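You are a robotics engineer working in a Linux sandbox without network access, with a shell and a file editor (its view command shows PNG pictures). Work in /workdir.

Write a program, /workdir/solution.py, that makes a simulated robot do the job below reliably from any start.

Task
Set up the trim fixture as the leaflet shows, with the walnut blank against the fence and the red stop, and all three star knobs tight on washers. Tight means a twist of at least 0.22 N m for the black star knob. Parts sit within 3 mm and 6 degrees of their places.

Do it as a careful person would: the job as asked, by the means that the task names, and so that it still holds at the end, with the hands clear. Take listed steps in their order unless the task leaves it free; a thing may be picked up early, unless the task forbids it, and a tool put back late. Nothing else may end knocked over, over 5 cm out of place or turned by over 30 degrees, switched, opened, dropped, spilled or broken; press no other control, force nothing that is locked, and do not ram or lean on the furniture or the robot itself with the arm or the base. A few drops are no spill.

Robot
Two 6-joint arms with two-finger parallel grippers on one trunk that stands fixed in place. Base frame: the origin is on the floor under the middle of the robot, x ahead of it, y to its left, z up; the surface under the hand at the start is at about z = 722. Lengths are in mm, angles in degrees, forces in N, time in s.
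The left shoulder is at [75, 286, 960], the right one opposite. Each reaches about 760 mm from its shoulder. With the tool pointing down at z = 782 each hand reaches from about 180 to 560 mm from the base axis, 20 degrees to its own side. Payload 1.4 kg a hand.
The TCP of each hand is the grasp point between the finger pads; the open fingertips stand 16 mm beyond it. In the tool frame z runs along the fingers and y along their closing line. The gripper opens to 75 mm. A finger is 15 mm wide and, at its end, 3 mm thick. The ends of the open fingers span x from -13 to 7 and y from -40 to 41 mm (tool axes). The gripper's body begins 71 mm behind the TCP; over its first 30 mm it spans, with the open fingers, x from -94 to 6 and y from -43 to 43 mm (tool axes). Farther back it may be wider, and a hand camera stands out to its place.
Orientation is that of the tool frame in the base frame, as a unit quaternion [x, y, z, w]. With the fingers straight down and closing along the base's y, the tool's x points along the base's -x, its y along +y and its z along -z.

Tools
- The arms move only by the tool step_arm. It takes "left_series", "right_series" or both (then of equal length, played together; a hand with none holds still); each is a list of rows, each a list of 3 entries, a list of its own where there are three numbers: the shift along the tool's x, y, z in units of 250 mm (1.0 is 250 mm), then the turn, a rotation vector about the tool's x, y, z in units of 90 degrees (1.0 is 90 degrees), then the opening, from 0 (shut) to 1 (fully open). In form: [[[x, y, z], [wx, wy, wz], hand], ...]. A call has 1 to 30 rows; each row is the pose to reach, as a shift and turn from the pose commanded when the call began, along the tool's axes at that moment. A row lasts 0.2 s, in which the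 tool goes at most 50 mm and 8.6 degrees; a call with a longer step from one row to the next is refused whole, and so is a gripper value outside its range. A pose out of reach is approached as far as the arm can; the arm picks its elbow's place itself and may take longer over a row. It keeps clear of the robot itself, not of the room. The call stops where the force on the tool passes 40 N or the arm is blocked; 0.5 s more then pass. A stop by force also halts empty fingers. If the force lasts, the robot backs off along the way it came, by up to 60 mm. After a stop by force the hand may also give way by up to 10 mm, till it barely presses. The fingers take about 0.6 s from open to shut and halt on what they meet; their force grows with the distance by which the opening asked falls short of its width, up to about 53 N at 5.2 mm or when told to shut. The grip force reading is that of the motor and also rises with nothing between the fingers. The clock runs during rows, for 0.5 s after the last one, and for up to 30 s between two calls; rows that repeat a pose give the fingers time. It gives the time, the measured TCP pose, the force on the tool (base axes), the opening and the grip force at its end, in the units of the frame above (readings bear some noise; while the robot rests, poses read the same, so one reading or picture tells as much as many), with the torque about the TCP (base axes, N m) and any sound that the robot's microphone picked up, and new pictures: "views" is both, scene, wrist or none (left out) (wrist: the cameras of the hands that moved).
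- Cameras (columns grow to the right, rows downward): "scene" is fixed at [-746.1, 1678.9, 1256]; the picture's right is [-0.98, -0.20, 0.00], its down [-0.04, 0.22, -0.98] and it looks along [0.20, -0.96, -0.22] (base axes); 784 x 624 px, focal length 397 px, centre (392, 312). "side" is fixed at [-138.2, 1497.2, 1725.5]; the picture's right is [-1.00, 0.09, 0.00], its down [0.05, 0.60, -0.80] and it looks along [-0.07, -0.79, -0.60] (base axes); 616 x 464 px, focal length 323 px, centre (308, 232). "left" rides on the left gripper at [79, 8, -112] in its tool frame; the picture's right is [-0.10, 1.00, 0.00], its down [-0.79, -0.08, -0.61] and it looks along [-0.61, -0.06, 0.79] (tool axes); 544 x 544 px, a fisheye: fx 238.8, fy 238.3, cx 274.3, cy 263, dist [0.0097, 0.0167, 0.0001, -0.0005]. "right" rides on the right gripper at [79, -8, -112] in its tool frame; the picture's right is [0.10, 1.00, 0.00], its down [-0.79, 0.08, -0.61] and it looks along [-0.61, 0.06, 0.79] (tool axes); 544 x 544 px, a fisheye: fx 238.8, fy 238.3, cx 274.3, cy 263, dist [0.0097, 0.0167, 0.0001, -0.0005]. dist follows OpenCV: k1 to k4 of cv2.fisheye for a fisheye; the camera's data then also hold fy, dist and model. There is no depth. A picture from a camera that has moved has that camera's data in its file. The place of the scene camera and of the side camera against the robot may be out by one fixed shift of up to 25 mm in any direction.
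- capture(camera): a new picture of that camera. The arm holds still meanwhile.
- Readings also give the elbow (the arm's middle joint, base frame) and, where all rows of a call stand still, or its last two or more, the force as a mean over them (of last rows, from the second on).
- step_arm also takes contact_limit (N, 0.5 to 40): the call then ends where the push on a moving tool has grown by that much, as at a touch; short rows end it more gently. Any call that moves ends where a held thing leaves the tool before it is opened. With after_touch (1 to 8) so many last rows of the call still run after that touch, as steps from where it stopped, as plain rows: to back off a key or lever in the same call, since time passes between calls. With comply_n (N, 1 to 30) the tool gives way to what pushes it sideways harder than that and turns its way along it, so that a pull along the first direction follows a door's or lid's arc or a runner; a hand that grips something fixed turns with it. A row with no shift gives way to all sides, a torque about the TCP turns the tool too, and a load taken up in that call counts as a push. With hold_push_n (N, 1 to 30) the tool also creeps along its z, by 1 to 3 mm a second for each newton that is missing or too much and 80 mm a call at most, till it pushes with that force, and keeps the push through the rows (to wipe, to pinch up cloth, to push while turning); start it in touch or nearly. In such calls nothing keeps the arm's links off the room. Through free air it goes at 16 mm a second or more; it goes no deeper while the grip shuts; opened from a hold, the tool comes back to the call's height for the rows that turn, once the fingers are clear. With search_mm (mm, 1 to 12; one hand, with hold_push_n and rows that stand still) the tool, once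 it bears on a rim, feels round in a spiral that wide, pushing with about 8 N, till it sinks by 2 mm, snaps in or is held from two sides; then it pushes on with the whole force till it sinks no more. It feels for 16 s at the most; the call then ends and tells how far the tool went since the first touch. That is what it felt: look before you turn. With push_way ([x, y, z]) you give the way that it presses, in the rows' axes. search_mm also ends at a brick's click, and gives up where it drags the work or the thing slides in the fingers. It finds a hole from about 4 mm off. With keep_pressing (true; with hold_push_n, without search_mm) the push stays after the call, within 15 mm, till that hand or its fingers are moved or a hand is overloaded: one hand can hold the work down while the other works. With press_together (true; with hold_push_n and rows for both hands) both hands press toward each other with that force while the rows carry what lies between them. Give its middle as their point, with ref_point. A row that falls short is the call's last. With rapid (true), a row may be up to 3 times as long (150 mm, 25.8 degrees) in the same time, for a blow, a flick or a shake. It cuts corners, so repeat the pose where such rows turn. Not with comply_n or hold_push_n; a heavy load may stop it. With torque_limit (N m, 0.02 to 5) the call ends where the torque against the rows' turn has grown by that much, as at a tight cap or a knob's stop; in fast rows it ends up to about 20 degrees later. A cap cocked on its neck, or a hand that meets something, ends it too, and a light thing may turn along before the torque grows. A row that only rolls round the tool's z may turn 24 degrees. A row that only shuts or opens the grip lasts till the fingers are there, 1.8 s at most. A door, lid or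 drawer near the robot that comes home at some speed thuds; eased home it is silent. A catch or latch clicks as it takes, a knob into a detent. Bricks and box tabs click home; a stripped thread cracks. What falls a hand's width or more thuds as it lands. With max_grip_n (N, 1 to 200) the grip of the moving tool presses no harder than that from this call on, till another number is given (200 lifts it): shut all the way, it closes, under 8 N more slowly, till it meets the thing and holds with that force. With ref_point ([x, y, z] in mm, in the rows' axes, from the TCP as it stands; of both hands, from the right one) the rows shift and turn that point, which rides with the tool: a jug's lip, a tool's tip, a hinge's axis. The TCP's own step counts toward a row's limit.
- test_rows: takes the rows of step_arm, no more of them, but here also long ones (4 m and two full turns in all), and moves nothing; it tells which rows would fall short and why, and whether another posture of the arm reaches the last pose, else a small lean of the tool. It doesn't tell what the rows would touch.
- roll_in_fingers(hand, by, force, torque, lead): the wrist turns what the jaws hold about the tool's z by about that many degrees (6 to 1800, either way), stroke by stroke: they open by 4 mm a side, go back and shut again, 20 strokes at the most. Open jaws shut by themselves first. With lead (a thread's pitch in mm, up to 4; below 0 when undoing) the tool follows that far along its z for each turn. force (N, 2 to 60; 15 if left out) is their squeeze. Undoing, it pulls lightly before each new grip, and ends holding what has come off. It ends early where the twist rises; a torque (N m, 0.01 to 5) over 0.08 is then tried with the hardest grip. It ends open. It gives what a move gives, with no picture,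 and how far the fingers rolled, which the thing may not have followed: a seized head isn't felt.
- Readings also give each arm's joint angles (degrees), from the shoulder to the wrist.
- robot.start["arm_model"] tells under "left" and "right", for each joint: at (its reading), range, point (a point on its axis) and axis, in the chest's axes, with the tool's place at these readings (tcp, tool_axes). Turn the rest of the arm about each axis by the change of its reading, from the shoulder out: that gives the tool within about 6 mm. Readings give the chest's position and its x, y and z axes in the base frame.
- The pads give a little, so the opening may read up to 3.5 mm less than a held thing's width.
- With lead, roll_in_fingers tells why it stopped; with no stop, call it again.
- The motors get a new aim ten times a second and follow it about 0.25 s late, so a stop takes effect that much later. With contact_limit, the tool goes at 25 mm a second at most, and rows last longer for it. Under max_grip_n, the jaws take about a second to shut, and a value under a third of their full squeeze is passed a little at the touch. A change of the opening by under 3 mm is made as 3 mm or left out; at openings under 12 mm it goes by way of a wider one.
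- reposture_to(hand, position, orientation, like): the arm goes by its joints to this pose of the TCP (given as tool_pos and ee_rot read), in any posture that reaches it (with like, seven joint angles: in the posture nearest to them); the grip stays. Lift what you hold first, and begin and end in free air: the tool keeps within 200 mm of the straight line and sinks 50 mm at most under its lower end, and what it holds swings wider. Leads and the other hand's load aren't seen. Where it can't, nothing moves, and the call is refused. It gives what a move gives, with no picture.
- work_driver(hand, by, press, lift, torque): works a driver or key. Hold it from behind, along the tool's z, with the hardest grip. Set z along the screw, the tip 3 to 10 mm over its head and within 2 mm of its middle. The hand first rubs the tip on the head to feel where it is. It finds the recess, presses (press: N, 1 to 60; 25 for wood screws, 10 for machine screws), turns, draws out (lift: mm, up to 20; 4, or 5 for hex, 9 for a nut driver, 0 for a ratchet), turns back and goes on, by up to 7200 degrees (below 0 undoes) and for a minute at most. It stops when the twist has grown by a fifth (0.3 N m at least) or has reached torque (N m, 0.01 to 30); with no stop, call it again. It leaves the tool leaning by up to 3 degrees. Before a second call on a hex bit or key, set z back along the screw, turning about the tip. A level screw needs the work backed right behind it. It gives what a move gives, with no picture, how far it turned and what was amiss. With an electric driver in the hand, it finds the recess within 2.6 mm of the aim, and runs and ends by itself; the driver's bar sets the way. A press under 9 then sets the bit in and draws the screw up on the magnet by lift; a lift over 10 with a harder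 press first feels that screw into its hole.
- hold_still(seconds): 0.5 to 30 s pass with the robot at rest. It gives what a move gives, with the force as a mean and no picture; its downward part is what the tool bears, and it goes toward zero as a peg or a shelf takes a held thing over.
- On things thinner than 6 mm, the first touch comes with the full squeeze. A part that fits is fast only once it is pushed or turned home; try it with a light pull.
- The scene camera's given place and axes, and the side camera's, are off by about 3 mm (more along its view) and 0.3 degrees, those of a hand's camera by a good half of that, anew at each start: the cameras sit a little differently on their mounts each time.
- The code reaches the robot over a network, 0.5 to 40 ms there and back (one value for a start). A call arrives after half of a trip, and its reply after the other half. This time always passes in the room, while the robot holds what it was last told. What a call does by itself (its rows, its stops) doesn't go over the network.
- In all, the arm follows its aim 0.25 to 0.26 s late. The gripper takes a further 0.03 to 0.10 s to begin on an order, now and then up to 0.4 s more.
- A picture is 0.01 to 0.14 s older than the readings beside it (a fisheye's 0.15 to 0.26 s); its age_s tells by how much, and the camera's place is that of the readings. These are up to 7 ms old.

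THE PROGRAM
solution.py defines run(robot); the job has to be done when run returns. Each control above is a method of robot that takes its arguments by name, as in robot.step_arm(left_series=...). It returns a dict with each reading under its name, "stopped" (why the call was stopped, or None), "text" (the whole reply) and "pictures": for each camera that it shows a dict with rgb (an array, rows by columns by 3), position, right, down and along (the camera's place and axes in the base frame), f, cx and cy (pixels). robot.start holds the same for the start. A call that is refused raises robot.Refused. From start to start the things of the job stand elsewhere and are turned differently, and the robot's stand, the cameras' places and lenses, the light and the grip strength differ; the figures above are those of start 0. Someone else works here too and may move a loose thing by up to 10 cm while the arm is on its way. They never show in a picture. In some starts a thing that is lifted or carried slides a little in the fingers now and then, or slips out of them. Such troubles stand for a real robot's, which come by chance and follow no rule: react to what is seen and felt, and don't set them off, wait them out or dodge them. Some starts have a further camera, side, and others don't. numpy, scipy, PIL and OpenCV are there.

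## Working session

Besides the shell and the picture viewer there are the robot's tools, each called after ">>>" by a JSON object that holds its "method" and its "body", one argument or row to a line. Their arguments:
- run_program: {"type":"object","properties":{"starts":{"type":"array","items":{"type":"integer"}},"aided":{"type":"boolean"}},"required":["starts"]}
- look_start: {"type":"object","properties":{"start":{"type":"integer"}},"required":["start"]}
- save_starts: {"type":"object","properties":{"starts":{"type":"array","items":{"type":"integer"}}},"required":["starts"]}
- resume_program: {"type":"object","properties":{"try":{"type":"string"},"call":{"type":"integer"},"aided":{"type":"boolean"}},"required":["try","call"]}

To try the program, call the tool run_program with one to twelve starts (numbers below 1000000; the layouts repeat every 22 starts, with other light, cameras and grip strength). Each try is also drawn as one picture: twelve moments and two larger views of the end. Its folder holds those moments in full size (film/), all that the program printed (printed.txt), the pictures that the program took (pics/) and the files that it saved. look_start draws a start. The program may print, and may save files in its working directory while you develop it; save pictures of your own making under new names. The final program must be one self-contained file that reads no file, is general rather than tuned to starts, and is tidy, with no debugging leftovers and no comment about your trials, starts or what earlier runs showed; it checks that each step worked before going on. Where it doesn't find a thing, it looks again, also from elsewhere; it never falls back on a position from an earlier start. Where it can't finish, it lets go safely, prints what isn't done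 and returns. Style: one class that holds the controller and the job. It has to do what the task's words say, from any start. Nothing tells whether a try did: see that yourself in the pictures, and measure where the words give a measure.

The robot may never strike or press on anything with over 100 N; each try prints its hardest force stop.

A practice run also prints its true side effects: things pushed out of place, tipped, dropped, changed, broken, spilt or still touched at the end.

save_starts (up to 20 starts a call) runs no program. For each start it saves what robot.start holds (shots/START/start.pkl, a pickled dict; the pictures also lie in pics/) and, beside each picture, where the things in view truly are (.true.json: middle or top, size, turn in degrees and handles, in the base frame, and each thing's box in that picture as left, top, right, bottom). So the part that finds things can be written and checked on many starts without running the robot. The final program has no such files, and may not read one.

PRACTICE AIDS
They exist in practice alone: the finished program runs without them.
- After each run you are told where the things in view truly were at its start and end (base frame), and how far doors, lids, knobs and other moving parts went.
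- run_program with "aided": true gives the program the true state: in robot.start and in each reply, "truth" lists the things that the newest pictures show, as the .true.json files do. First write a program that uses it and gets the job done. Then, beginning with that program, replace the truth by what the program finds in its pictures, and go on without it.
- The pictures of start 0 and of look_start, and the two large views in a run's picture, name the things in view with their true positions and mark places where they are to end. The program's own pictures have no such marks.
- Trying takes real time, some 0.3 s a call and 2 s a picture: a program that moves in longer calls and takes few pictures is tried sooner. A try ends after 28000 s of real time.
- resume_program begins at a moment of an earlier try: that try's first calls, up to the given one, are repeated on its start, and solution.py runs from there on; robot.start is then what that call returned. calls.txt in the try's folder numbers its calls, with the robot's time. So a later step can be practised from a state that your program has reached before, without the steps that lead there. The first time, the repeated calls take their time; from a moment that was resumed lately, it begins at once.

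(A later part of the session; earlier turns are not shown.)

View /tmp/a.png

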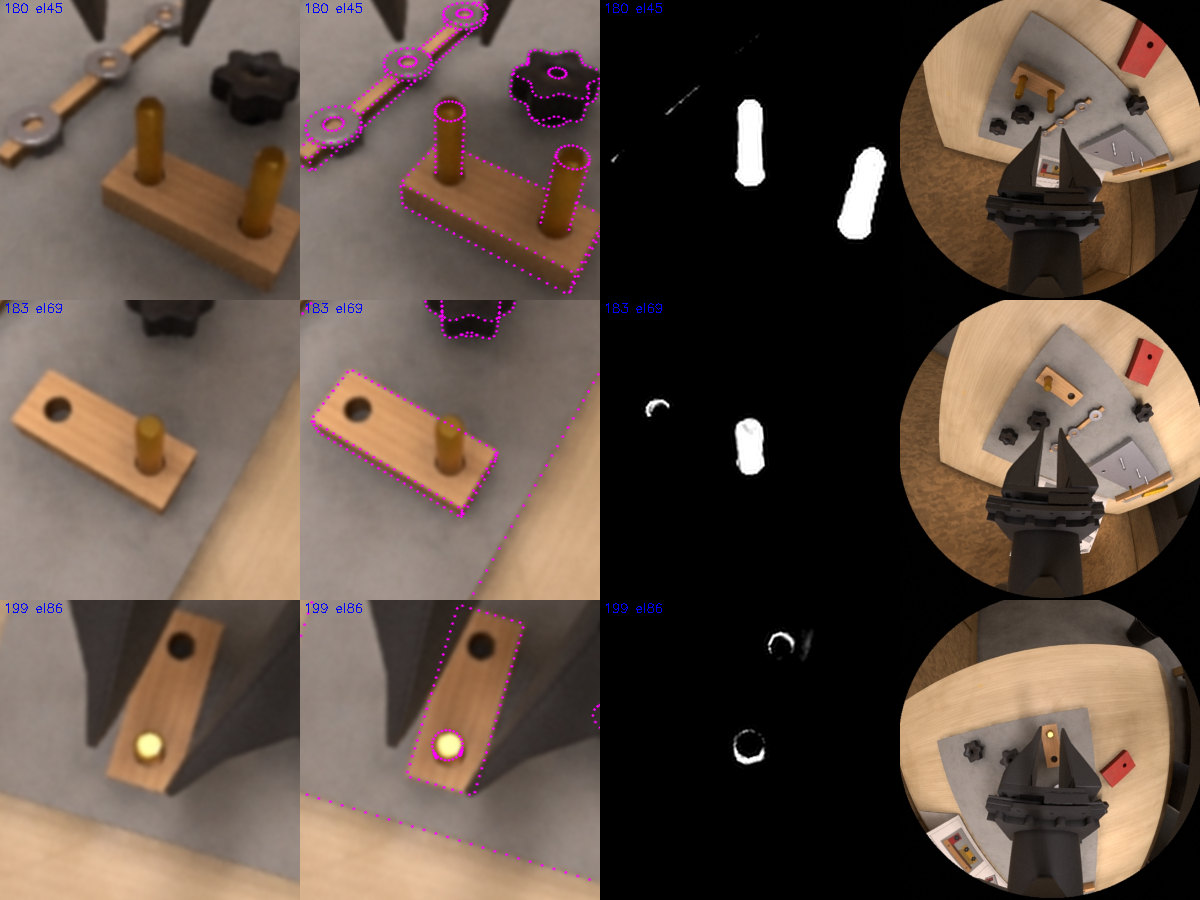

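```bash
cd /workdir; wc -l src/*.py
```

```text
  233 src/00_head.py
   39 src/10_init.py
  109 src/20_kin.py
  145 src/30_motion.py
  274 src/40_vision.py
  141 src/45_find.py
  172 src/50_plan.py
   38 src/60_handle.py
  197 src/62_parts.py
  133 src/63_press.py
   89 src/65_knob.py
  167 src/70_job.py
    3 src/90_run.py
 1740 total
```

```bash
cd /workdir; cat src/00_head.py src/10_init.py src/20_kin.py
```

```text
"""Sets up the trim fixture with two soft arms, guided by their hand cameras.

Lengths are in mm, angles in degrees and poses are 4 x 4 matrices. All planning is done in the
frame of the parts board: its origin lies on the table under the board's middle, x points away
from the robot and z up. Where the board stands, and how far each arm is from its readings, is
learnt from the pictures while the job goes on.
"""
from types import SimpleNamespace as Record

import cv2
import numpy as np
from scipy.spatial import ConvexHull
from scipy.spatial.transform import Rotation

X, Y, Z = np.eye(3)
DOWN = np.diag([-1.0, 1.0, -1.0])


def unit(v):
    return v / (np.linalg.norm(v, axis=-1, keepdims=True) + 1e-12)


def turn(vector):
    """Rotation matrices for rotation vectors."""
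    vector = np.asarray(vector, float)
    flat = Rotation.from_rotvec(vector.reshape(-1, 3), degrees=True).as_matrix()
    return flat.reshape(vector.shape[:-1] + (3, 3))


def frame(place=(0, 0, 0), rotation=np.eye(3)):
    place, rotation = np.asarray(place, float), np.asarray(rotation, float)
    pose = np.zeros(np.broadcast_shapes(place.shape[:-1], rotation.shape[:-2]) + (4, 4))
    pose[..., :3, :3], pose[..., :3, 3], pose[..., 3, 3] = rotation, place, 1
    return pose


def carry(pose, points):
    """Points of a frame, as seen from outside it."""
    points = np.asarray(points, float)
    origin = pose[..., :3, 3] if points.ndim == 1 else pose[..., None, :3, 3]
    return points @ np.swapaxes(pose[..., :3, :3], -1, -2) + origin


def nudge(pose, step):
    """The pose shifted by step[:3] and turned about its own origin by step[3:]."""
    step = np.asarray(step, float)
    return frame(pose[..., :3, 3] + step[..., :3], turn(step[..., 3:]) @ pose[..., :3, :3])


def between(start, goal):
    """The step that nudges one pose into another."""
    rotation = goal[..., :3, :3] @ np.swapaxes(start[..., :3, :3], -1, -2)
    vector = Rotation.from_matrix(rotation.reshape(-1, 3, 3)).as_rotvec(degrees=True)
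    shift = goal[..., :3, 3] - start[..., :3, 3]
    return np.concatenate([shift, vector.reshape(shift.shape)], -1)


def raised(pose, height):
    return frame((0, 0, height)) @ pose


def swung(pose, pivot, vector):
    """The pose turned about a point, by each of these rotation vectors."""
    return frame(pivot, turn(vector)) @ frame(-pivot) @ pose


def spread(*deviations):
    """The covariance of independent errors."""
    return np.diag(np.hstack(deviations).astype(float) ** 2)


def oblong(x0, x1, y0, y1):
    return np.array([(x0, y0), (x1, y0), (x1, y1), (x0, y1)], float)


def circle(radius, middle=(0, 0), count=24):
    angle = np.arange(count) * 2 * np.pi / count
    return np.c_[np.cos(angle), np.sin(angle)] * np.reshape(radius, (-1, 1)) + middle


def extruded(outline, low, high):
    return np.vstack([np.c_[outline, np.full(len(outline), z)] for z in (low, high)])


def convex(points):
    hull = ConvexHull(points)
    return Record(corners=hull.points[hull.vertices], planes=np.unique(hull.equations.round(6), axis=0))


def shape(prisms, holes=(), pieces=None, **more):
    """A body of upright prisms (outline, low, high) with holes (x, y, radius) and convex pieces."""
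    pieces = [convex(extruded(*prism)) for prism in pieces or prisms]
    corners = np.vstack([piece.corners for piece in pieces])
    return Record(prisms=prisms, holes=holes, pieces=pieces, corners=corners,
                  radius=np.linalg.norm(corners, axis=1).max(), **more)


def bar(length, width, height, **more):
    cuts = np.linspace(-length / 2, length / 2, 5)
    sides, ends = (-width / 2, width / 2), (-height / 2, height / 2)
    return shape([(oblong(cuts[0], cuts[-1], *sides), *ends)],
                 pieces=[(oblong(a, b, *sides), *ends) for a, b in zip(cuts, cuts[1:])], **more)


TABLE_HEIGHT = 722.0
BOARD_TOP, PLATE_TOP, STUD_TOP = 12.0, 28.9, 61.5
PIN_HOLES = [(12.7, 100.1), (12.7, -100.1)]
STUDS = [(-59.4, 80.2), (-59.4, -9.9), (-51.4, -112.2)]
STAR = circle(17.25 + 2.75 * np.cos(np.arange(48) * np.pi / 4), count=48)
COMB = np.array([(-75, 3.5), (62, 3.5), (75, 29.5), (-62, 29.5)])
SHAPES = {
    'board': shape([(oblong(-160, 160, -400, 400), 0, BOARD_TOP)]),
    'plate': shape([(oblong(-104.6, 35, -150, 150), BOARD_TOP, PLATE_TOP)], [(*at, 5.3) for at in PIN_HOLES]),
    'stud': shape([(circle(4), PLATE_TOP, STUD_TOP - 1)]),
    'pin block': shape([(oblong(-13.7, 13.7, -35.7, 35.7), BOARD_TOP, 26)]),
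    'washer rail': shape([(oblong(-74.8, 74.8, -4, 4), BOARD_TOP, 20)]),
    'pin': shape([(circle(5), -24.6, 24.6)], mass=0.033),
    'fence': bar(280, 30, 30, holes=[(100, 0, 5.3), (-100, 0, 5.3)], mass=0.17),
    'stop': shape([(oblong(-21.75, 21.75, -34.75, 34.75), -7.8, 7.8)], [(0, -13, 4.4)], mass=0.05),
    'blank': bar(220, 12, 20, mass=0.035),
    'featherboard': shape([(np.vstack([oblong(-75, 75, -29.5, 3.5)[:3], COMB[[1, 2, 3, 0]]]), -8, 8)],
                          [(45, -14.6, 4.6), (-45, -14.6, 4.6)],
                          [(oblong(-75, 75, -29.5, 3.5), -8, 8), (COMB, -8, 8)], mass=0.12),
    'washer': shape([(circle(12), -1.5, 1.5)], [(0, 0, 4.5)], mass=0.009),
    'knob': shape([(circle(9.5), -12, -1), (STAR, -1, 12)], [(0, 0, 4)],
                  [(circle(9.5), -12, -1), (STAR[4::8], -1, 12)]
                  + [(STAR[(np.r_[-3:4, 21:28] + first) % 48], -1, 12) for first in (0, 8, 16)], mass=0.025),
}
FIXED = [('board', (0, 0)), ('plate', (0, 0)), ('pin block', (-85, -345)), ('washer rail', (-30, -262))]
FIXED += [('stud', at) for at in STUDS]

COUNTS = {'featherboard': 1, 'stop': 1, 'fence': 1, 'blank': 1, 'knob': 3, 'pin': 2, 'washer': 3}
PIN_SEATS = [frame((*at, 42)) for at in PIN_HOLES]
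SEATS = {'pin': PIN_SEATS,
         'fence': [frame((12.7, 0.5, PLATE_TOP + 15), turn(90 * Z))],
         'stop': [frame((-38.4, -112.2, PLATE_TOP + 8), turn(-90 * Z))],
         'blank': [frame((-8.3, 19.8, PLATE_TOP + 10), turn(90 * Z))],
         'featherboard': [frame((-45.1, 35.2, PLATE_TOP + 8), turn(-90 * Z))],
         'washer': [frame((*at, PLATE_TOP + 17.5)) for at in STUDS],
         'knob': [frame((*at, PLATE_TOP + 31)) for at in STUDS]}
BESIDE_FENCE = frame((-11, 9, 0))
HOLDERS = {'pin': [frame((-85, y, 37)) for y in (-323, -367)] + PIN_SEATS,
           'washer': [frame((x, -262, 21.5)) for x in (-85, -30, 25)]}
LEAST_LIKENESS = {'featherboard': 0.25, 'stop': 0.25, 'fence': 0.2, 'blank': 0.2, 'knob': 0.18, 'pin': 0.18,
                  'washer': 0.33}

TABLE = np.array([(-390, -515), (260, 650)])
LEAFLET_FOOT = 172
LEAFLET = [np.array([(LEAFLET_FOOT + z / 1.45, y + side, z) for z in (0, 60, 280) for side in (0, 40)])
           for y in range(-220, 220, 40)]
SHELF = extruded(oblong(-90, 175, -440, 440), 800, 865)
RELIEF_MIDDLE = np.array([450, 700])


def resting(kind, *tilts):
    """The poses in which a part lies on the level z = 0 after these turns."""
    rotations = turn(np.array(tilts, float))
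    return [frame((0, 0, -(SHAPES[kind].corners @ rotation[2]).min()), rotation) for rotation in rotations]


ROUND = ('pin', 'washer', 'knob')
HALF_TURNS = turn(180 * np.vstack([np.zeros(3), Y, X, Z]))
ROUND_TURNS = (turn(np.arange(0, 180, 15)[:, None] * Z)[:, None] @ HALF_TURNS).reshape(-1, 3, 3)
EQUAL_TURNS = {'pin': ROUND_TURNS, 'washer': ROUND_TURNS, 'knob': turn(np.arange(0, 360, 60)[:, None] * Z),
               'fence': HALF_TURNS, 'blank': HALF_TURNS, 'stop': HALF_TURNS[:2], 'featherboard': HALF_TURNS[:1]}
RESTS = {'pin': resting('pin', 0 * X, 90 * Y), 'washer': resting('washer', 0 * X),
         'knob': resting('knob', 0 * X, 53 * X, 90 * X, 180 * X), 'fence': resting('fence', 0 * X, 90 * X),
         'blank': resting('blank', 0 * X, 90 * X), 'stop': resting('stop', 0 * X),
         'featherboard': resting('featherboard', 0 * X)}
USUAL_REST = {kind: rests[int(kind == 'pin')] for kind, rests in RESTS.items()}

# Grips: the turn of the closing line from the part's y, the width, the point held, and a cost.
GRIPS = {'pin': [(0, 10, (0, 0, 15), 0)],
         'washer': [(0, 24, (0, 0, 0), 0)],
         'knob': [(0, 35, (0, 0, 5.5), 0), (90, 40, (0, 0, 5.5), 0.5)],
         'fence': [(0, 30, (x, 0, 2), (x / 35) ** 2) for x in range(-60, 61, 15)],
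         'blank': [(0, 12, (x, 0, 1), (x / 60) ** 2) for x in range(-80, 81, 20)],
         'stop': [(90, 44, (0, y, 2), (y / 24) ** 2) for y in range(-24, 25, 12)]
         + [(0, 70, (x, 0, 2), 3 + (x / 12) ** 2) for x in (-12, 0, 12)],
         'featherboard': [(0, 59, (x, 0, 2), (x / 30) ** 2) for x in range(-45, 46, 15)]}
# Where on the pads that point may lie: tool x and z, and a cost.
PADS = {'pin': [(-1, 5, 0)], 'washer': [(0, 11.5, 0), (0, 14.3, 1), (4, 14.5, 1.5), (-5, 14.5, 1.5)],
        'knob': [(-0.5, 9, 0), (0, 12.5, 0.7)], 'fence': [(-2, 3, 0)], 'blank': [(-1, 8, 0)],
        'stop': [(-0.5, 9, 0), (0, 11, 0.3)], 'featherboard': [(-0.5, 9, 0), (0, 11, 0.3)]}

# Colours, as soft bounds on sums of log(R/B), log(R/G) and log brightness, all against the board's grey,
# and of log brightness against what lies around.
TINTS = {'stop': [((0, 1, 0, 0), 0.42, 9, 0.1), ((-0.6, 1, 0, 0), 0.05, 9, 0.05)],
         'featherboard': [((1, 0, 0, 0), 0.8, 9, 0.15), ((-0.09, 1, 0, 0), -9, 0.165, 0.025)],
         'fence': [((1, 0, 0, 0), 0.26, 1.1, 0.22), ((-0.36, 1, 0, 0), -9, 0.085, 0.025),
                   ((1.5, 0, 1, 0), -0.1, 9, 0.2)],
         'blank': [((0, 1, 0, 0), 0.08, 0.6, 0.04), ((-0.36, 1, 0, 0), 0.075, 0.25, 0.025),
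                   ((1.2, 0, 1, 0), -9, 0.6, 0.1)],
         'pin': [((1, 0, 0, 0), 0.8, 9, 0.1), ((-0.09, 1, 0, 0), 0.09, 0.45, 0.03), ((0, 0, 1, 0), -1.3, 9, 0.2)],
         'knob': [((0, 0, 0, 1), -9, -0.45, 0.25), ((1, 0, 0, 0), -9, 0.4, 0.1)]}

# How a part goes on: its heights over the seat where it enters and where it is let go,
# and how many mm a degree of its turn matters.
FITS = {'pin': (12, 0, 0.02), 'fence': (38, 2, 1.8), 'stop': (33, 2, 0.5), 'blank': (0, 0, 0.7),
        'featherboard': (33, 19, 0.9), 'washer': (17, 5, 0.02), 'knob': (14, 7.4, 0.02)}
LEANS = {'fence': np.arange(6)}
HOLE_PLAY = 0.8
JAW_ROOM = 6
PITCH = 1.25
TIGHT = 0.5
CARRY_COST = 3
LEAN_COST = 2.3
RELAY_COST = {'pin': 6}

# Cuts through a finger, from its tip back: tool z, the span in x, and the span in y from its pad.
FINGER = [(16, -8, 7, 0, 3), (-12, -36, 8, 0, 5), (-55, -84, 11, 0, 23), (-71, -95, 11, 0, 24)]
HAND = [(oblong(-94, 8, -44, 44), -101, -68), (circle(30, (-44, 0), 12), -215, -101),
        (oblong(-150, -70, -32, 32), -220, -150)]
CAMERA_BODY = carry(frame((79, 0, -112), turn(-38 * Y)), extruded(oblong(-15, 15, -24, 24), -28, 2))

JOINTS = [0, 1, 3, 4, 5, 6]
STIFFNESS = np.radians([80, 80, 80, 10, 10, 10])
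SHOULDER = np.eye(6)[1]
LEAST_BEND = 22
FRICTION = np.array([0.45, 1.4, 0.8, 0.85, 0.8, 0.75])
PULSE_START = np.array([0.62, 1.8, 1.05, 0.95, 1.0, 0.88])
PULSE_GAIN = np.array([0.8, 0.9, 0.9, 0.65, 0.7, 0.75])
PULSE_EFFORT = np.array([0.2, 0.35, 0.35, 0.02, 0.02, 0.02])
JOINT_SETS = np.arange(1, 64)[:, None] >> np.arange(6) & 1

# An arm's hidden errors, where they lie in its estimate, and how large they may be.
OFFSET, SAG, SCALE, STAND, MOUNT, LOCAL = (slice(start, start + 6) for start in range(0, 36, 6))
LOCAL_ERROR = spread([0.8] * 3, [0.25] * 3)
HIDDEN_ERROR = spread([2.0] * 6, [0, 0.15, 0.25, 0.6, 0.6, 0.6], [0.5] * 6, [25, 25, 6, 0.4, 0.4, 2],
                      [1.3] * 3, [0.15] * 3, np.sqrt(np.diag(LOCAL_ERROR)))
BOARD_SLIP = spread([0] * 18, [15, 25, 0, 0, 0, 2.5], [0] * 12)


class Mishap(Exception):
    """A step did not go as it should."""


class TrimFixture:
    """The controller of both arms and the job that they do."""

    def __init__(self, robot):
        self.robot = robot
        self.reply = robot.start
        self.random = np.random.default_rng(0)
        self.arms = [self.new_arm(name) for name in ('left', 'right')]
        self.fixed = [self.new_thing(kind, frame((*at, 0))) for kind, at in FIXED]
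        self.parts = []
        self.hand_clouds = {}

    def new_arm(self, name):
        start = self.robot.start
        model = start['arm_model'][name]
        chest = frame(start['chest position'], np.transpose(start['chest axes']))
        home = frame(model['tcp'], Rotation.from_matrix(np.transpose(model['tool_axes'])).as_matrix())
        arm = Record(name=name, side=1 if name == 'left' else -1, home=chest @ home,
                     at=np.array(model['at'])[JOINTS], limits=np.array(model['range'])[JOINTS].T,
                     points=carry(chest, np.array(model['point'])[JOINTS]),
                     axes=unit(np.array(model['axis'])[JOINTS] @ chest[:3, :3].T),
                     stand=frame(), hidden=np.zeros(36), doubt=HIDDEN_ERROR.copy(),
                     pulse=np.tile(PULSE_START, (2, 1)), opening=75.0, held=None)
        self.read(arm)
        arm.seen_at = arm.joints
        arm.aim = self.forward(arm, arm.joints).pose
        picture = start['pictures'][name]
        axes = np.transpose([picture['right'], picture['down'], picture['along']])
        arm.mount = np.linalg.inv(arm.aim) @ frame(picture['position'], Rotation.from_matrix(axes).as_matrix())
        return arm

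    @staticmethod
    def new_thing(kind, pose):
        return Record(kind=kind, shape=SHAPES[kind], pose=pose, placed=False, tries=0)

    # Kinematics

    @staticmethod
    def forward(arm, joints, stand=frame()):
        """The tool's pose and Jacobian and the joints' points and axes, for any stack of angles."""
        steps = turn((joints - arm.at)[..., None] * arm.axes)
        links = frame(arm.points - (steps @ arm.points[..., None])[..., 0], steps)
        chain, points, axes = stand, [], []
        for index in range(6):
            chain = chain @ links[..., index, :, :]
            points.append(carry(chain, arm.points[index]))
            axes.append(chain[..., :3, :3] @ arm.axes[index])
        pose, points, axes = chain @ arm.home, np.stack(points, -2), np.stack(axes, -2)
        sweep = np.radians(np.cross(axes, pose[..., None, :3, 3] - points))
        return Record(pose=pose, points=points, axes=axes,
                      jacobian=np.swapaxes(np.concatenate([sweep, axes], -1), -1, -2))

    @staticmethod
    def torques(state, place, force, first=6):
        """What a force at a place asks of the first so many joints, in N m."""
        moments = np.cross(place[..., None, :] - state.points, force) / 1000
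        return (moments * state.axes).sum(-1) * (np.arange(6) < first)

    def bending(self, arm, joints):
        """How far the true joint angles lie from their readings, and the terms that make that up."""
        state = self.forward(arm, joints)
        points = np.moveaxis(state.points, -2, 0)
        masses = [(1.0, (points[1] + points[2]) / 2, 2), (0.9, (points[2] + points[3]) / 2, 3),
                  (0.5, points[4], 5), (0.8, carry(state.pose, (-44, 0, -100)), 6)]
        load = sum(self.torques(state, place, -9.81 * mass * Z, first) for mass, place, first in masses)
        travel = (joints - (0, 50, 65, 55, 90, 0)) / 60
        return arm.hidden[OFFSET] + arm.hidden[SAG] * load + arm.hidden[SCALE] * travel, load, travel

    def stickiness(self, arm, joints):
        """Each joint's friction against its usual one; the shoulder's grows with its load."""
        return 1 + SHOULDER * (0.075 * np.abs(self.bending(arm, joints)[1]) - 0.7)

    def state(self, arm, joints=None):
        """Where the arm truly is on the board at these readings, as far as that is known."""
        joints = arm.joints if joints is None else joints
        state = self.forward(arm, joints + self.bending(arm, joints)[0], self.stand(arm))
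        state.pose = nudge(state.pose, arm.hidden[LOCAL])
        return state

    @staticmethod
    def stand(arm):
        return nudge(arm.stand, arm.hidden[STAND])

    def base(self, arm):
        return carry(self.stand(arm), arm.points[0])

    def tool(self, arm):
        return self.state(arm).pose

    def camera(self, arm):
        return self.tool(arm) @ nudge(arm.mount, arm.hidden[MOUNT])

    def inverse(self, arm, poses, near=None):
        """The readings that bring the tool to these poses, and how many degrees of room they leave."""
        stand, poses = self.stand(arm), nudge(poses, -arm.hidden[LOCAL])
        if near is None:
            local = np.linalg.inv(stand) @ poses
            wrist = carry(local, (-44, 0, -160)) - arm.points[0]
            bearing = np.degrees(np.arctan2(wrist[..., 1], wrist[..., 0]))
            heading = np.degrees(np.arctan2(-local[..., 0, 1], local[..., 1, 1]))
            near = np.zeros(poses.shape[:-2] + (6,)) + (0, 55, 70, 55, 90, 0)
            near[..., 0], near[..., 5] = -arm.side * bearing, arm.side * ((heading - bearing + 180) % 360 - 180)
        joints = np.array(np.broadcast_to(near, poses.shape[:-2] + (6,)))
        low, high = arm.limits + self.bending(arm, arm.joints)[0]
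        low[2] = 28
        weights = np.array([1, 1, 1, 4, 4, 4])
        for _ in range(14):
            state = self.forward(arm, joints, stand)
            error = between(state.pose, poses) * weights
            if np.abs(error).max() < 0.01:
                break
            slope = state.jacobian * weights[:, None]
            back = np.swapaxes(slope, -1, -2)
            step = np.linalg.solve(back @ slope + 0.003 * np.eye(6), back @ error[..., None])[..., 0]
            joints = np.clip(joints + step / np.maximum(1, np.abs(step).max(-1, keepdims=True) / 25), low, high)
        room = np.minimum(joints - low, high - joints)
        room = np.minimum(room.min(-1), np.maximum(room[..., 2] - 7, 0))
        room = np.where(np.abs(error).max(-1) < 0.3, room, -1)
        return joints - self.bending(arm, joints - self.bending(arm, joints)[0])[0], room

    def camera_slope(self, arm):
        """How the camera's pose changes with each of the arm's hidden errors."""
        state, stand, camera = self.state(arm), self.stand(arm), self.camera(arm)
        _, load, travel = self.bending(arm, arm.joints)

        def about(pivot, axes):
            lever = np.radians(np.cross(axes.T, camera[:3, 3] - pivot).T)
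            return np.block([[axes, lever], [np.zeros((3, 3)), axes]])

        at_tool = about(state.pose[:3, 3], np.eye(3))
        by_joint = at_tool @ state.jacobian
        return np.hstack([by_joint, by_joint * load, by_joint * travel, about(stand[:3, 3], np.eye(3)),
                          about(camera[:3, 3], state.pose[:3, :3]), at_tool])

    @staticmethod
    def forget(arm):
        """Lets the local part of the arm's error fade with the way gone since its last picture."""
        kept = np.ones(36)
        kept[LOCAL] = 0.9 * np.exp(-np.abs(arm.joints - arm.seen_at).max() / 30)
        arm.hidden = arm.hidden * kept
        arm.doubt = arm.doubt * np.outer(kept, kept)
        arm.doubt[LOCAL, LOCAL] += LOCAL_ERROR * (1 - kept[-1] ** 2)
        arm.seen_at = arm.joints
```

```bash
cd /workdir; cat src/30_motion.py
```

```text
    # Motion

    def read(self, arm):
        """Takes the arm's readings from the last reply; the tool's place sharpens its rounded angles."""
        joints = np.array(self.reply[arm.name + '_joint angles'], float)[JOINTS]
        state = self.forward(arm, joints)
        slope = state.jacobian[:3]
        miss = self.reply[arm.name + '_tool_pos'] - state.pose[:3, 3]
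        arm.joints = joints + slope.T @ np.linalg.solve(slope @ slope.T + 6 * np.eye(3), miss)
        arm.width = self.reply[arm.name + '_width']
        arm.force = np.array(self.reply[arm.name + '_contact_force'])

    def take_aim(self, arm, joints):
        """Sends the arm to an absolute aim, so that the program knows what the motors were told."""
        arm.aim = self.forward(arm, joints).pose
        self.robot.reposture_to(hand=arm.name, position=arm.aim[:3, 3].tolist(), like=np.insert(joints, 2, 0).tolist(),
                                orientation=Rotation.from_matrix(arm.aim[:3, :3]).as_quat().tolist())
        self.reply = self.robot.hold_still(seconds=0.5)
        self.read(arm)

    def play(self, arm, rows, **options):
        """Plays rows of joint aims, with what the held part weighs made up for."""
        rows = np.array(rows)
        if arm.held:
            rows -= self.torques(self.state(arm), arm.held.pose[:3, 3], -9.81 * arm.held.shape.mass * Z) / STIFFNESS
        rows[:, 2] = np.maximum(rows[:, 2], LEAST_BEND)
        aims = self.forward(arm, np.clip(rows, arm.limits[0] + 0.3, arm.limits[1] - 0.3)).pose
        for first in range(0, len(aims), 30):
            self.send(arm, aims[first:first + 30], **options)

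    def send(self, arm, aims, views='none', **options):
        steps = between(frame(), np.linalg.inv(arm.aim) @ np.array(aims))
        series = [[(step[:3] / 250).tolist(), (step[3:] / 90).tolist(), arm.opening / 75] for step in steps]
        self.reply = self.robot.step_arm(**{arm.name + '_series': series}, views=views, rapid=True, **options)
        arm.aim = aims[-1]
        self.read(arm)
        if arm.held:
            arm.held.pose = self.camera(arm) @ arm.grasp
        if self.reply['stopped']:
            reason = self.reply['stopped']
            self.take_aim(arm, arm.joints - 2 * SHOULDER)
            raise Mishap(f'the {arm.name} arm was stopped: {reason}')

    def rows_along(self, arm, waypoints, speed):
        """Rows through joint waypoints that start and end gently and lead each joint by its friction."""
        waypoints = np.array(waypoints)
        poses = self.forward(arm, waypoints).pose
        shifts, turns = np.linalg.norm(between(poses[:-1], poses[1:]).reshape(-1, 2, 3), axis=2).T
        lengths = np.max([shifts, 3.6 * turns, 4 * np.abs(np.diff(waypoints, axis=0)).max(1)], 0) + 1e-6
        along = np.r_[0, np.cumsum(lengths)]
        phase = np.linspace(0, 1, int(along[-1] / speed) + 4)
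        eased = along[-1] * (phase - 0.7 * np.sin(2 * np.pi * phase) / (2 * np.pi))
        rows = np.transpose([np.interp(eased, along, column) for column in waypoints.T])
        half = (len(rows) + 1) // 2
        ways = np.array([rows[min(index + 2, len(rows) - 1)] - rows[max(index - half // 2 - 2, 0)]
                         for index in range(len(rows))])
        whole = waypoints[-1] - waypoints[0]
        ways = np.where(np.abs(ways) > 0.15, ways, whole * (np.abs(whole) > 0.15))
        return list(rows + np.sign(ways) * FRICTION * self.stickiness(arm, rows))

    def follow(self, arm, *legs):
        """Moves through legs of (joint waypoints, mm a row) and leaves the motors slack at the end."""
        rows, joints = [], arm.joints
        for waypoints, speed in legs:
            rows += self.rows_along(arm, [joints, *waypoints], speed)
            joints = waypoints[-1]
        self.play(arm, rows + [rows[-1]] * 2 + [joints])

    def line(self, arm, goal, start=None, near=None):
        """Joint waypoints on a straight line, as far as the arm reaches along it."""
        start = self.tool(arm) if start is None else start
        poses = nudge(start, between(start, goal) * np.linspace(0.2, 1, 5)[:, None])
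        joints, room = self.inverse(arm, poses, arm.joints if near is None else near)
        return joints if room.min() >= 0 else joints[:max(1, np.argmax(room < 0))]

    def slide(self, arm, goal, speed=12):
        self.follow(arm, (self.line(arm, goal), speed))

    def travel(self, arm, goal):
        """Goes to these joint angles over everything on the table."""
        ground = self.relief(12, [arm.held])
        points = np.vstack([self.hand_points(arm.opening), self.held_points(arm)])
        phase = np.linspace(0, 1, 21)[1:, None]
        for arch in (0, 4, 8, 14, 22, 32):
            path = arm.joints + (goal - arm.joints) * np.clip(phase * 1.25 - 0.125, 0, 1)
            path[:, 1] -= arch * np.minimum(1, 10 * np.minimum(phase, 1 - phase))[:, 0]
            gaps = self.clearance(ground, self.state(arm, np.vstack([arm.joints, path])).pose, points)
            distance = np.abs(goal - arm.joints).max()
            if gaps[2:-2].min() > min(30, min(gaps[0], gaps[-1]) - 2 + distance):
                break
        self.follow(arm, (path, 45))

    def pulse(self, arm, error, point, spin=0.5, height=0.5, tilt=0.6):
        """Corrects a small error of a point that rides with the tool, by one kick of the joints.

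        The wrist's joints take fine steps and the large ones coarse steps, so those join in only where it pays.
        """
        state = self.state(arm)
        slope = state.jacobian.copy()
        slope[:3] += np.radians(np.cross(slope[3:].T, point - state.pose[:3, 3]).T)
        weights = np.array([1, 1, height, tilt, tilt, spin])
        slopes, error = slope * weights[:, None] * JOINT_SETS[:, None], error * weights
        back = np.swapaxes(slopes, 1, 2)
        steps = np.linalg.solve(back @ slopes + 0.02 * np.eye(6), back @ error[:, None])
        best = np.argmin((((slopes @ steps)[..., 0] - error) ** 2).sum(1) + JOINT_SETS @ PULSE_EFFORT)
        step, used = steps[best, :, 0], JOINT_SETS[best]
        start, way, size = arm.joints, np.sign(step) * used, np.abs(step)
        if size.max() > 2.5:
            self.follow(arm, ([start + step], 10))
            return
        row, column = (way > 0).astype(int), np.arange(6)
        breakaway = arm.pulse[row, column] * self.stickiness(arm, start)
        kick = start + way * (breakaway + size + (1 / PULSE_GAIN - 1) * np.minimum(size, 0.8))
        self.play(arm, [start, kick, kick, start + step])
        gone = (arm.joints - start) * way
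        short = np.where(gone < 0.03, np.maximum(size, 0.2), size - gone)
        learnt = arm.pulse[row, column] + 0.5 * np.clip(short, -0.5, 0.5) * used
        arm.pulse[row, column] = np.clip(learnt, 0.5 * PULSE_START, 2 * PULSE_START)

    def settle(self, arm, goal, across=1.0, upright=1.5, tries=5):
        """Brings the tool to a pose close by, going by the readings."""
        for _ in range(tries):
            tool = self.tool(arm)
            error = between(tool, goal)
            if np.hypot(*error[:2]) < across and abs(error[2]) < upright and np.abs(error[3:]).max() < 1.2:
                break
            self.pulse(arm, error, tool[:3, 3], height=across / upright)

    def grip(self, arm, opening, force=200):
        arm.opening = float(np.clip(opening, 0, 75))
        self.send(arm, [arm.aim] * 5, max_grip_n=force)

    def snap(self, arm):
        self.send(arm, [arm.aim], views='wrist')
        self.forget(arm)
        return self.new_view(arm, self.reply['pictures'][arm.name])

    def look(self, arm):
        """Takes a picture with the arm at rest and finds the camera in it."""
        view = self.snap(arm)
        self.locate(view)
        if arm.held:
            arm.held.pose = self.camera(arm) @ arm.grasp
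        return view
```

```bash
cd /workdir; cat src/50_plan.py
```

```text
    # Planning

    def relief(self, margin, without=()):
        """A map of the heights on and over the table, a cell to the millimetre, with everything made wider."""
        ground = np.zeros(2 * RELIEF_MIDDLE, np.float32)
        things = [thing for thing in self.fixed + self.parts if all(thing is not other for other in without)]
        pieces = [carry(thing.pose, piece.corners) for thing in things for piece in thing.shape.pieces]
        pieces += [carry(self.stand(arm), SHELF) for arm in self.arms]
        for piece in sorted(pieces, key=lambda corners: corners[:, 2].max()):
            outline = cv2.convexHull(np.round(piece[:, :2] + RELIEF_MIDDLE)[:, ::-1].astype(np.int32))
            cv2.fillConvexPoly(ground, outline, float(piece[:, 2].max()))
        behind = ground[RELIEF_MIDDLE[0] + LEAFLET_FOOT:, RELIEF_MIDDLE[1] - 220:RELIEF_MIDDLE[1] + 220]
        np.maximum(behind, np.arange(len(behind))[:, None] * 1.45 + 3, out=behind)
        return cv2.dilate(ground, cv2.getStructuringElement(cv2.MORPH_ELLIPSE, (2 * margin + 1,) * 2))

    @staticmethod
    def height_at(ground, points):
        cells = np.clip(np.round(points[..., :2]).astype(int) + RELIEF_MIDDLE, 0, 2 * RELIEF_MIDDLE - 1)
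        return ground[cells[..., 0], cells[..., 1]]

    def clearance(self, ground, poses, points):
        points = carry(poses, points)
        return (points[..., 2] - self.height_at(ground, points)).min(-1)

    @staticmethod
    def fill(corners, spacing):
        """Points about this far apart between all pairs of corners, and the corners themselves."""
        share = np.linspace(0, 1, 2 + int(np.ptp(corners, axis=0).max() / spacing))[:, None, None, None]
        points = (corners[:, None] * share + corners * (1 - share)).reshape(-1, 3)
        return np.vstack([corners, points[np.unique(points // spacing, axis=0, return_index=True)[1]]])

    def hand_points(self, opening):
        key = int(opening)
        if key not in self.hand_clouds:
            fingers = self.finger_pieces(key)
            self.hand_clouds[key] = np.vstack(
                [self.fill(piece, 6 if piece[:, 2].max() > 0 else 14) for piece in fingers]
                + [self.fill(extruded(*HAND[0]), 20), self.fill(CAMERA_BODY, 15), extruded(*HAND[2])])
        return self.hand_clouds[key]

    def body(self, part):
        """Points all over a part, in its own frame."""
        return np.vstack([self.fill(piece.corners[::1 + len(piece.corners) // 12], 10) for piece in part.shape.pieces])

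    def held_points(self, arm):
        if not arm.held:
            return np.zeros((0, 3))
        return carry(np.linalg.inv(self.tool(arm)) @ arm.held.pose, self.body(arm.held))

    @staticmethod
    def grips(kind):
        """Ways to hold a part: the tool's pose in the part's frame, the width, and a cost for each."""
        poses, widths, costs = [], [], []
        for yaw, width, point, cost in GRIPS[kind]:
            for x, z, pad_cost in PADS[kind]:
                for side in (0, 180):
                    pitch = np.arange(-180, 180, 5.0)[:, None]
                    rotation = turn((yaw + side) * Z) @ turn(-pitch * Y) @ DOWN
                    poses.append(frame(point - rotation @ (x, 0, z), rotation))
                    widths.append(np.full(len(pitch), width))
                    costs.append(np.full(len(pitch), cost + pad_cost))
        return Record(poses=np.concatenate(poses), widths=np.concatenate(widths), costs=np.concatenate(costs))

    def reach_cost(self, arm, tools, openings, grounds, care=0.3):
        """How awkward each of these tool poses is; infinite where it can't be taken."""
        cost = np.full(len(tools), np.inf)
        wrist = carry(np.linalg.inv(self.stand(arm)) @ tools, (-44, 0, -165)) - arm.points[0]
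        open_to = ((np.abs(tools[:, 2, 1]) < 0.55) & (tools[:, 2, 2] < -0.55) & (np.hypot(*wrist.T[:2]) < 570)
                   & (tools[:, 0, 0] * wrist[:, 0] + tools[:, 1, 0] * wrist[:, 1] < 0.65 * np.hypot(*wrist.T[:2])))
        for opening in np.unique(openings[open_to]):
            chosen = np.flatnonzero(open_to & (openings == opening))
            tight, wide = (self.clearance(ground, tools[chosen], self.hand_points(opening)) for ground in grounds)
            cost[chosen] = np.where(tight > -1, np.clip(2 - tight, 0, 3) / 3 + np.clip(2 - wide, 0, 4) / 4, np.inf)
        chosen = np.flatnonzero(np.isfinite(cost))
        if len(chosen):
            joints, room = self.inverse(arm, tools[chosen])
            lean = np.degrees(np.arccos(-tools[chosen, 2, 2].clip(-1, 1)))
            cost[chosen] += (np.where(room > 2.5, np.clip(14 - room, 0, 14) ** 2 / 70, np.inf) + (lean / 35) ** 2
                             + (joints[:, 5] / 130) ** 2 + np.abs(tools[chosen, 2, 1]) * 6
                             + care * (np.clip(64 - joints[:, 2], 0, None) / 12) ** 2)
        return cost

    def station(self, poses, grips, grounds, extra=0.0, room=JAW_ROOM, care=0.3, sweep=0):
        """A place for a part, in its equal poses, with what each grip of each arm costs there.

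        With a sweep, the hand has to go on through so many of the poses before that one.
        """
        tools = poses[:, None] @ grips.poses
        openings = np.broadcast_to(np.minimum(75, grips.widths + 2 * room), tools.shape[:2]).ravel()
        costs = np.array([self.reach_cost(arm, tools.reshape(-1, 4, 4), openings, grounds, care)
                          .reshape(tools.shape[:2]) + extra for arm in self.arms])
        costs = (costs + np.max([np.roll(costs, step, 1) for step in range(sweep + 1)], 0)) / 2
        return Record(poses=poses, choice=costs.argmin(1), cost=costs.min(1))

    def free_spots(self, part, ground):
        """Clear, level places in front of the board, one between the arms and one before each."""
        bases = [self.base(arm) for arm in self.arms]
        grid = np.stack(np.meshgrid(np.arange(-280, -190, 10), np.arange(-450, 451, 10)), -1).reshape(-1, 2)
        ring = np.vstack([circle(radius) for radius in np.linspace(4, min(part.shape.radius + 22, 45), 6)])
        grid = grid[self.height_at(ground, grid[:, None] + ring).max(1) < 1]
        wishes = [bases[0] * share + bases[1] * (1 - share) + (280, 0, 0) for share in (0.5, 0.2, 0.8)]
        return [grid[np.linalg.norm(grid - wish[:2], axis=1).argmin()] for wish in wishes]

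    def plan(self, part, goal, resting_places=(), direct=True):
        """The first carry of the cheapest way to the goal, by way of resting places if need be."""
        kind, grips = part.kind, self.grips(part.kind)
        grounds = [self.relief(margin, [part]) for margin in (2, 6)]
        equals = frame(rotation=EQUAL_TURNS[kind])
        spins = frame(rotation=turn(np.arange(0, 360, 15)[:, None] * Z))
        leans = LEANS.get(kind, np.zeros(1))[:, None, None]
        finals = swung(goal @ (spins if kind in ROUND else equals), goal[:3, 3] - 15 * Z, -leans * Y).reshape(-1, 4, 4)
        low_view = -(finals[:, None] @ grips.poses)[..., 2, :3] @ unit(np.array([79, 0, -120]))
        squint = np.where(low_view < -0.24, np.clip(low_view + 0.75, 0, 1) ** 2 * 25, np.inf)
        if kind == 'knob':
            squint = squint + np.where(grips.widths > 37, np.inf, 0)
        squint = squint + LEAN_COST * np.repeat(leans, len(finals) // len(leans))[:, None]
        stations = [self.station(part.pose @ equals, grips, grounds),
                    self.station(finals, grips, grounds, squint, 3, 1, 4 * (kind == 'knob'))]
        route = self.cheapest(stations, grips, direct)
        if route.cost > 2 * CARRY_COST + 3:
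            upright = part.pose[2, 2] > 0.9 or kind in ('pin', 'washer')
            stations += [self.station(pose @ spins, grips, grounds, squint / 2, 4, 0.6) for pose in resting_places]
            for spot in self.free_spots(part, grounds[0]):
                for rest in RESTS[kind][:1 if upright else None]:
                    pose = frame((*spot, 0)) @ rest
                    if kind in ROUND and abs(rest[2, 2]) > 0.99:
                        variants = [pose @ spins]
                    else:
                        variants = frame(pose[:3, 3], spins[::2, :3, :3] @ pose[:3, :3])[:, None] @ equals
                    for poses in variants:
                        if self.clearance(grounds[1], poses[0], self.body(part)) > -1:
                            stations.append(self.station(poses, grips, grounds, RELAY_COST.get(kind, 0)))
            route = self.cheapest(stations, grips, direct)
        if not np.isfinite(route.cost):
            return None
        start, end = stations[0], stations[route.station]
        return Record(arm=self.arms[route.arm], station=route.station, width=grips.widths[route.grip],
                      cost=route.cost, grip=grips.poses[route.grip],
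                      strain=start.cost[route.arm, route.grip] + grips.costs[route.grip],
                      start=start.poses[start.choice[route.arm, route.grip]],
                      end=end.poses[end.choice[route.arm, route.grip]])

    @staticmethod
    def cheapest(stations, grips, direct):
        """The first step from station 0 on the cheapest chain of carries to station 1."""
        costs = np.array([station.cost for station in stations])
        steps = np.array([(costs + cost + grips.costs).min((1, 2)) for cost in costs]) + CARRY_COST
        if not direct:
            steps[0, 1] = np.inf
        to_go = np.where(np.arange(len(stations)) == 1, 0, np.inf)
        for _ in range(4):
            to_go = np.minimum(to_go, (steps + to_go).min(1))
        station = 1 + np.argmin((steps[0] + to_go)[1:])
        first = costs[0] + costs[station] + grips.costs
        arm, grip = np.unravel_index(first.argmin(), first.shape)
        return Record(cost=to_go[0], station=station, arm=arm, grip=grip)

    def viewpoint(self, arm, point, distance, lean=20, swing=0):
        """Joint angles from which the camera sees a point clear of the fingers, leaning about so."""
        away = point - self.base(arm)
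        leans, swings, stretches = (grid.ravel() for grid in np.meshgrid(
            np.arange(-10, 61, 10), np.arange(-60, 61, 15), (1, 1.25, 1.6, 2.2)))
        bearing = np.degrees(np.arctan2(away[1], away[0]))
        rotations = turn((bearing + swings)[:, None] * Z) @ turn(-leans[:, None] * Y) @ DOWN
        sight = arm.mount[:3, 3] + (distance * stretches)[:, None] * unit(np.array([-0.15, 0, 1]))
        tools = frame(point - (rotations @ sight[..., None])[..., 0], rotations)
        joints, room = self.inverse(arm, tools)
        points = np.vstack([self.hand_points(arm.opening), self.held_points(arm)])
        possible = (room > 8) & (self.clearance(self.relief(12, [arm.held]), tools, points) > 20)
        cost = ((leans - lean) / 20) ** 2 + ((swings - swing) / 25) ** 2 + (stretches - 1) * 8
        return joints[np.where(possible, cost, np.inf).argmin()] if possible.any() else None
```

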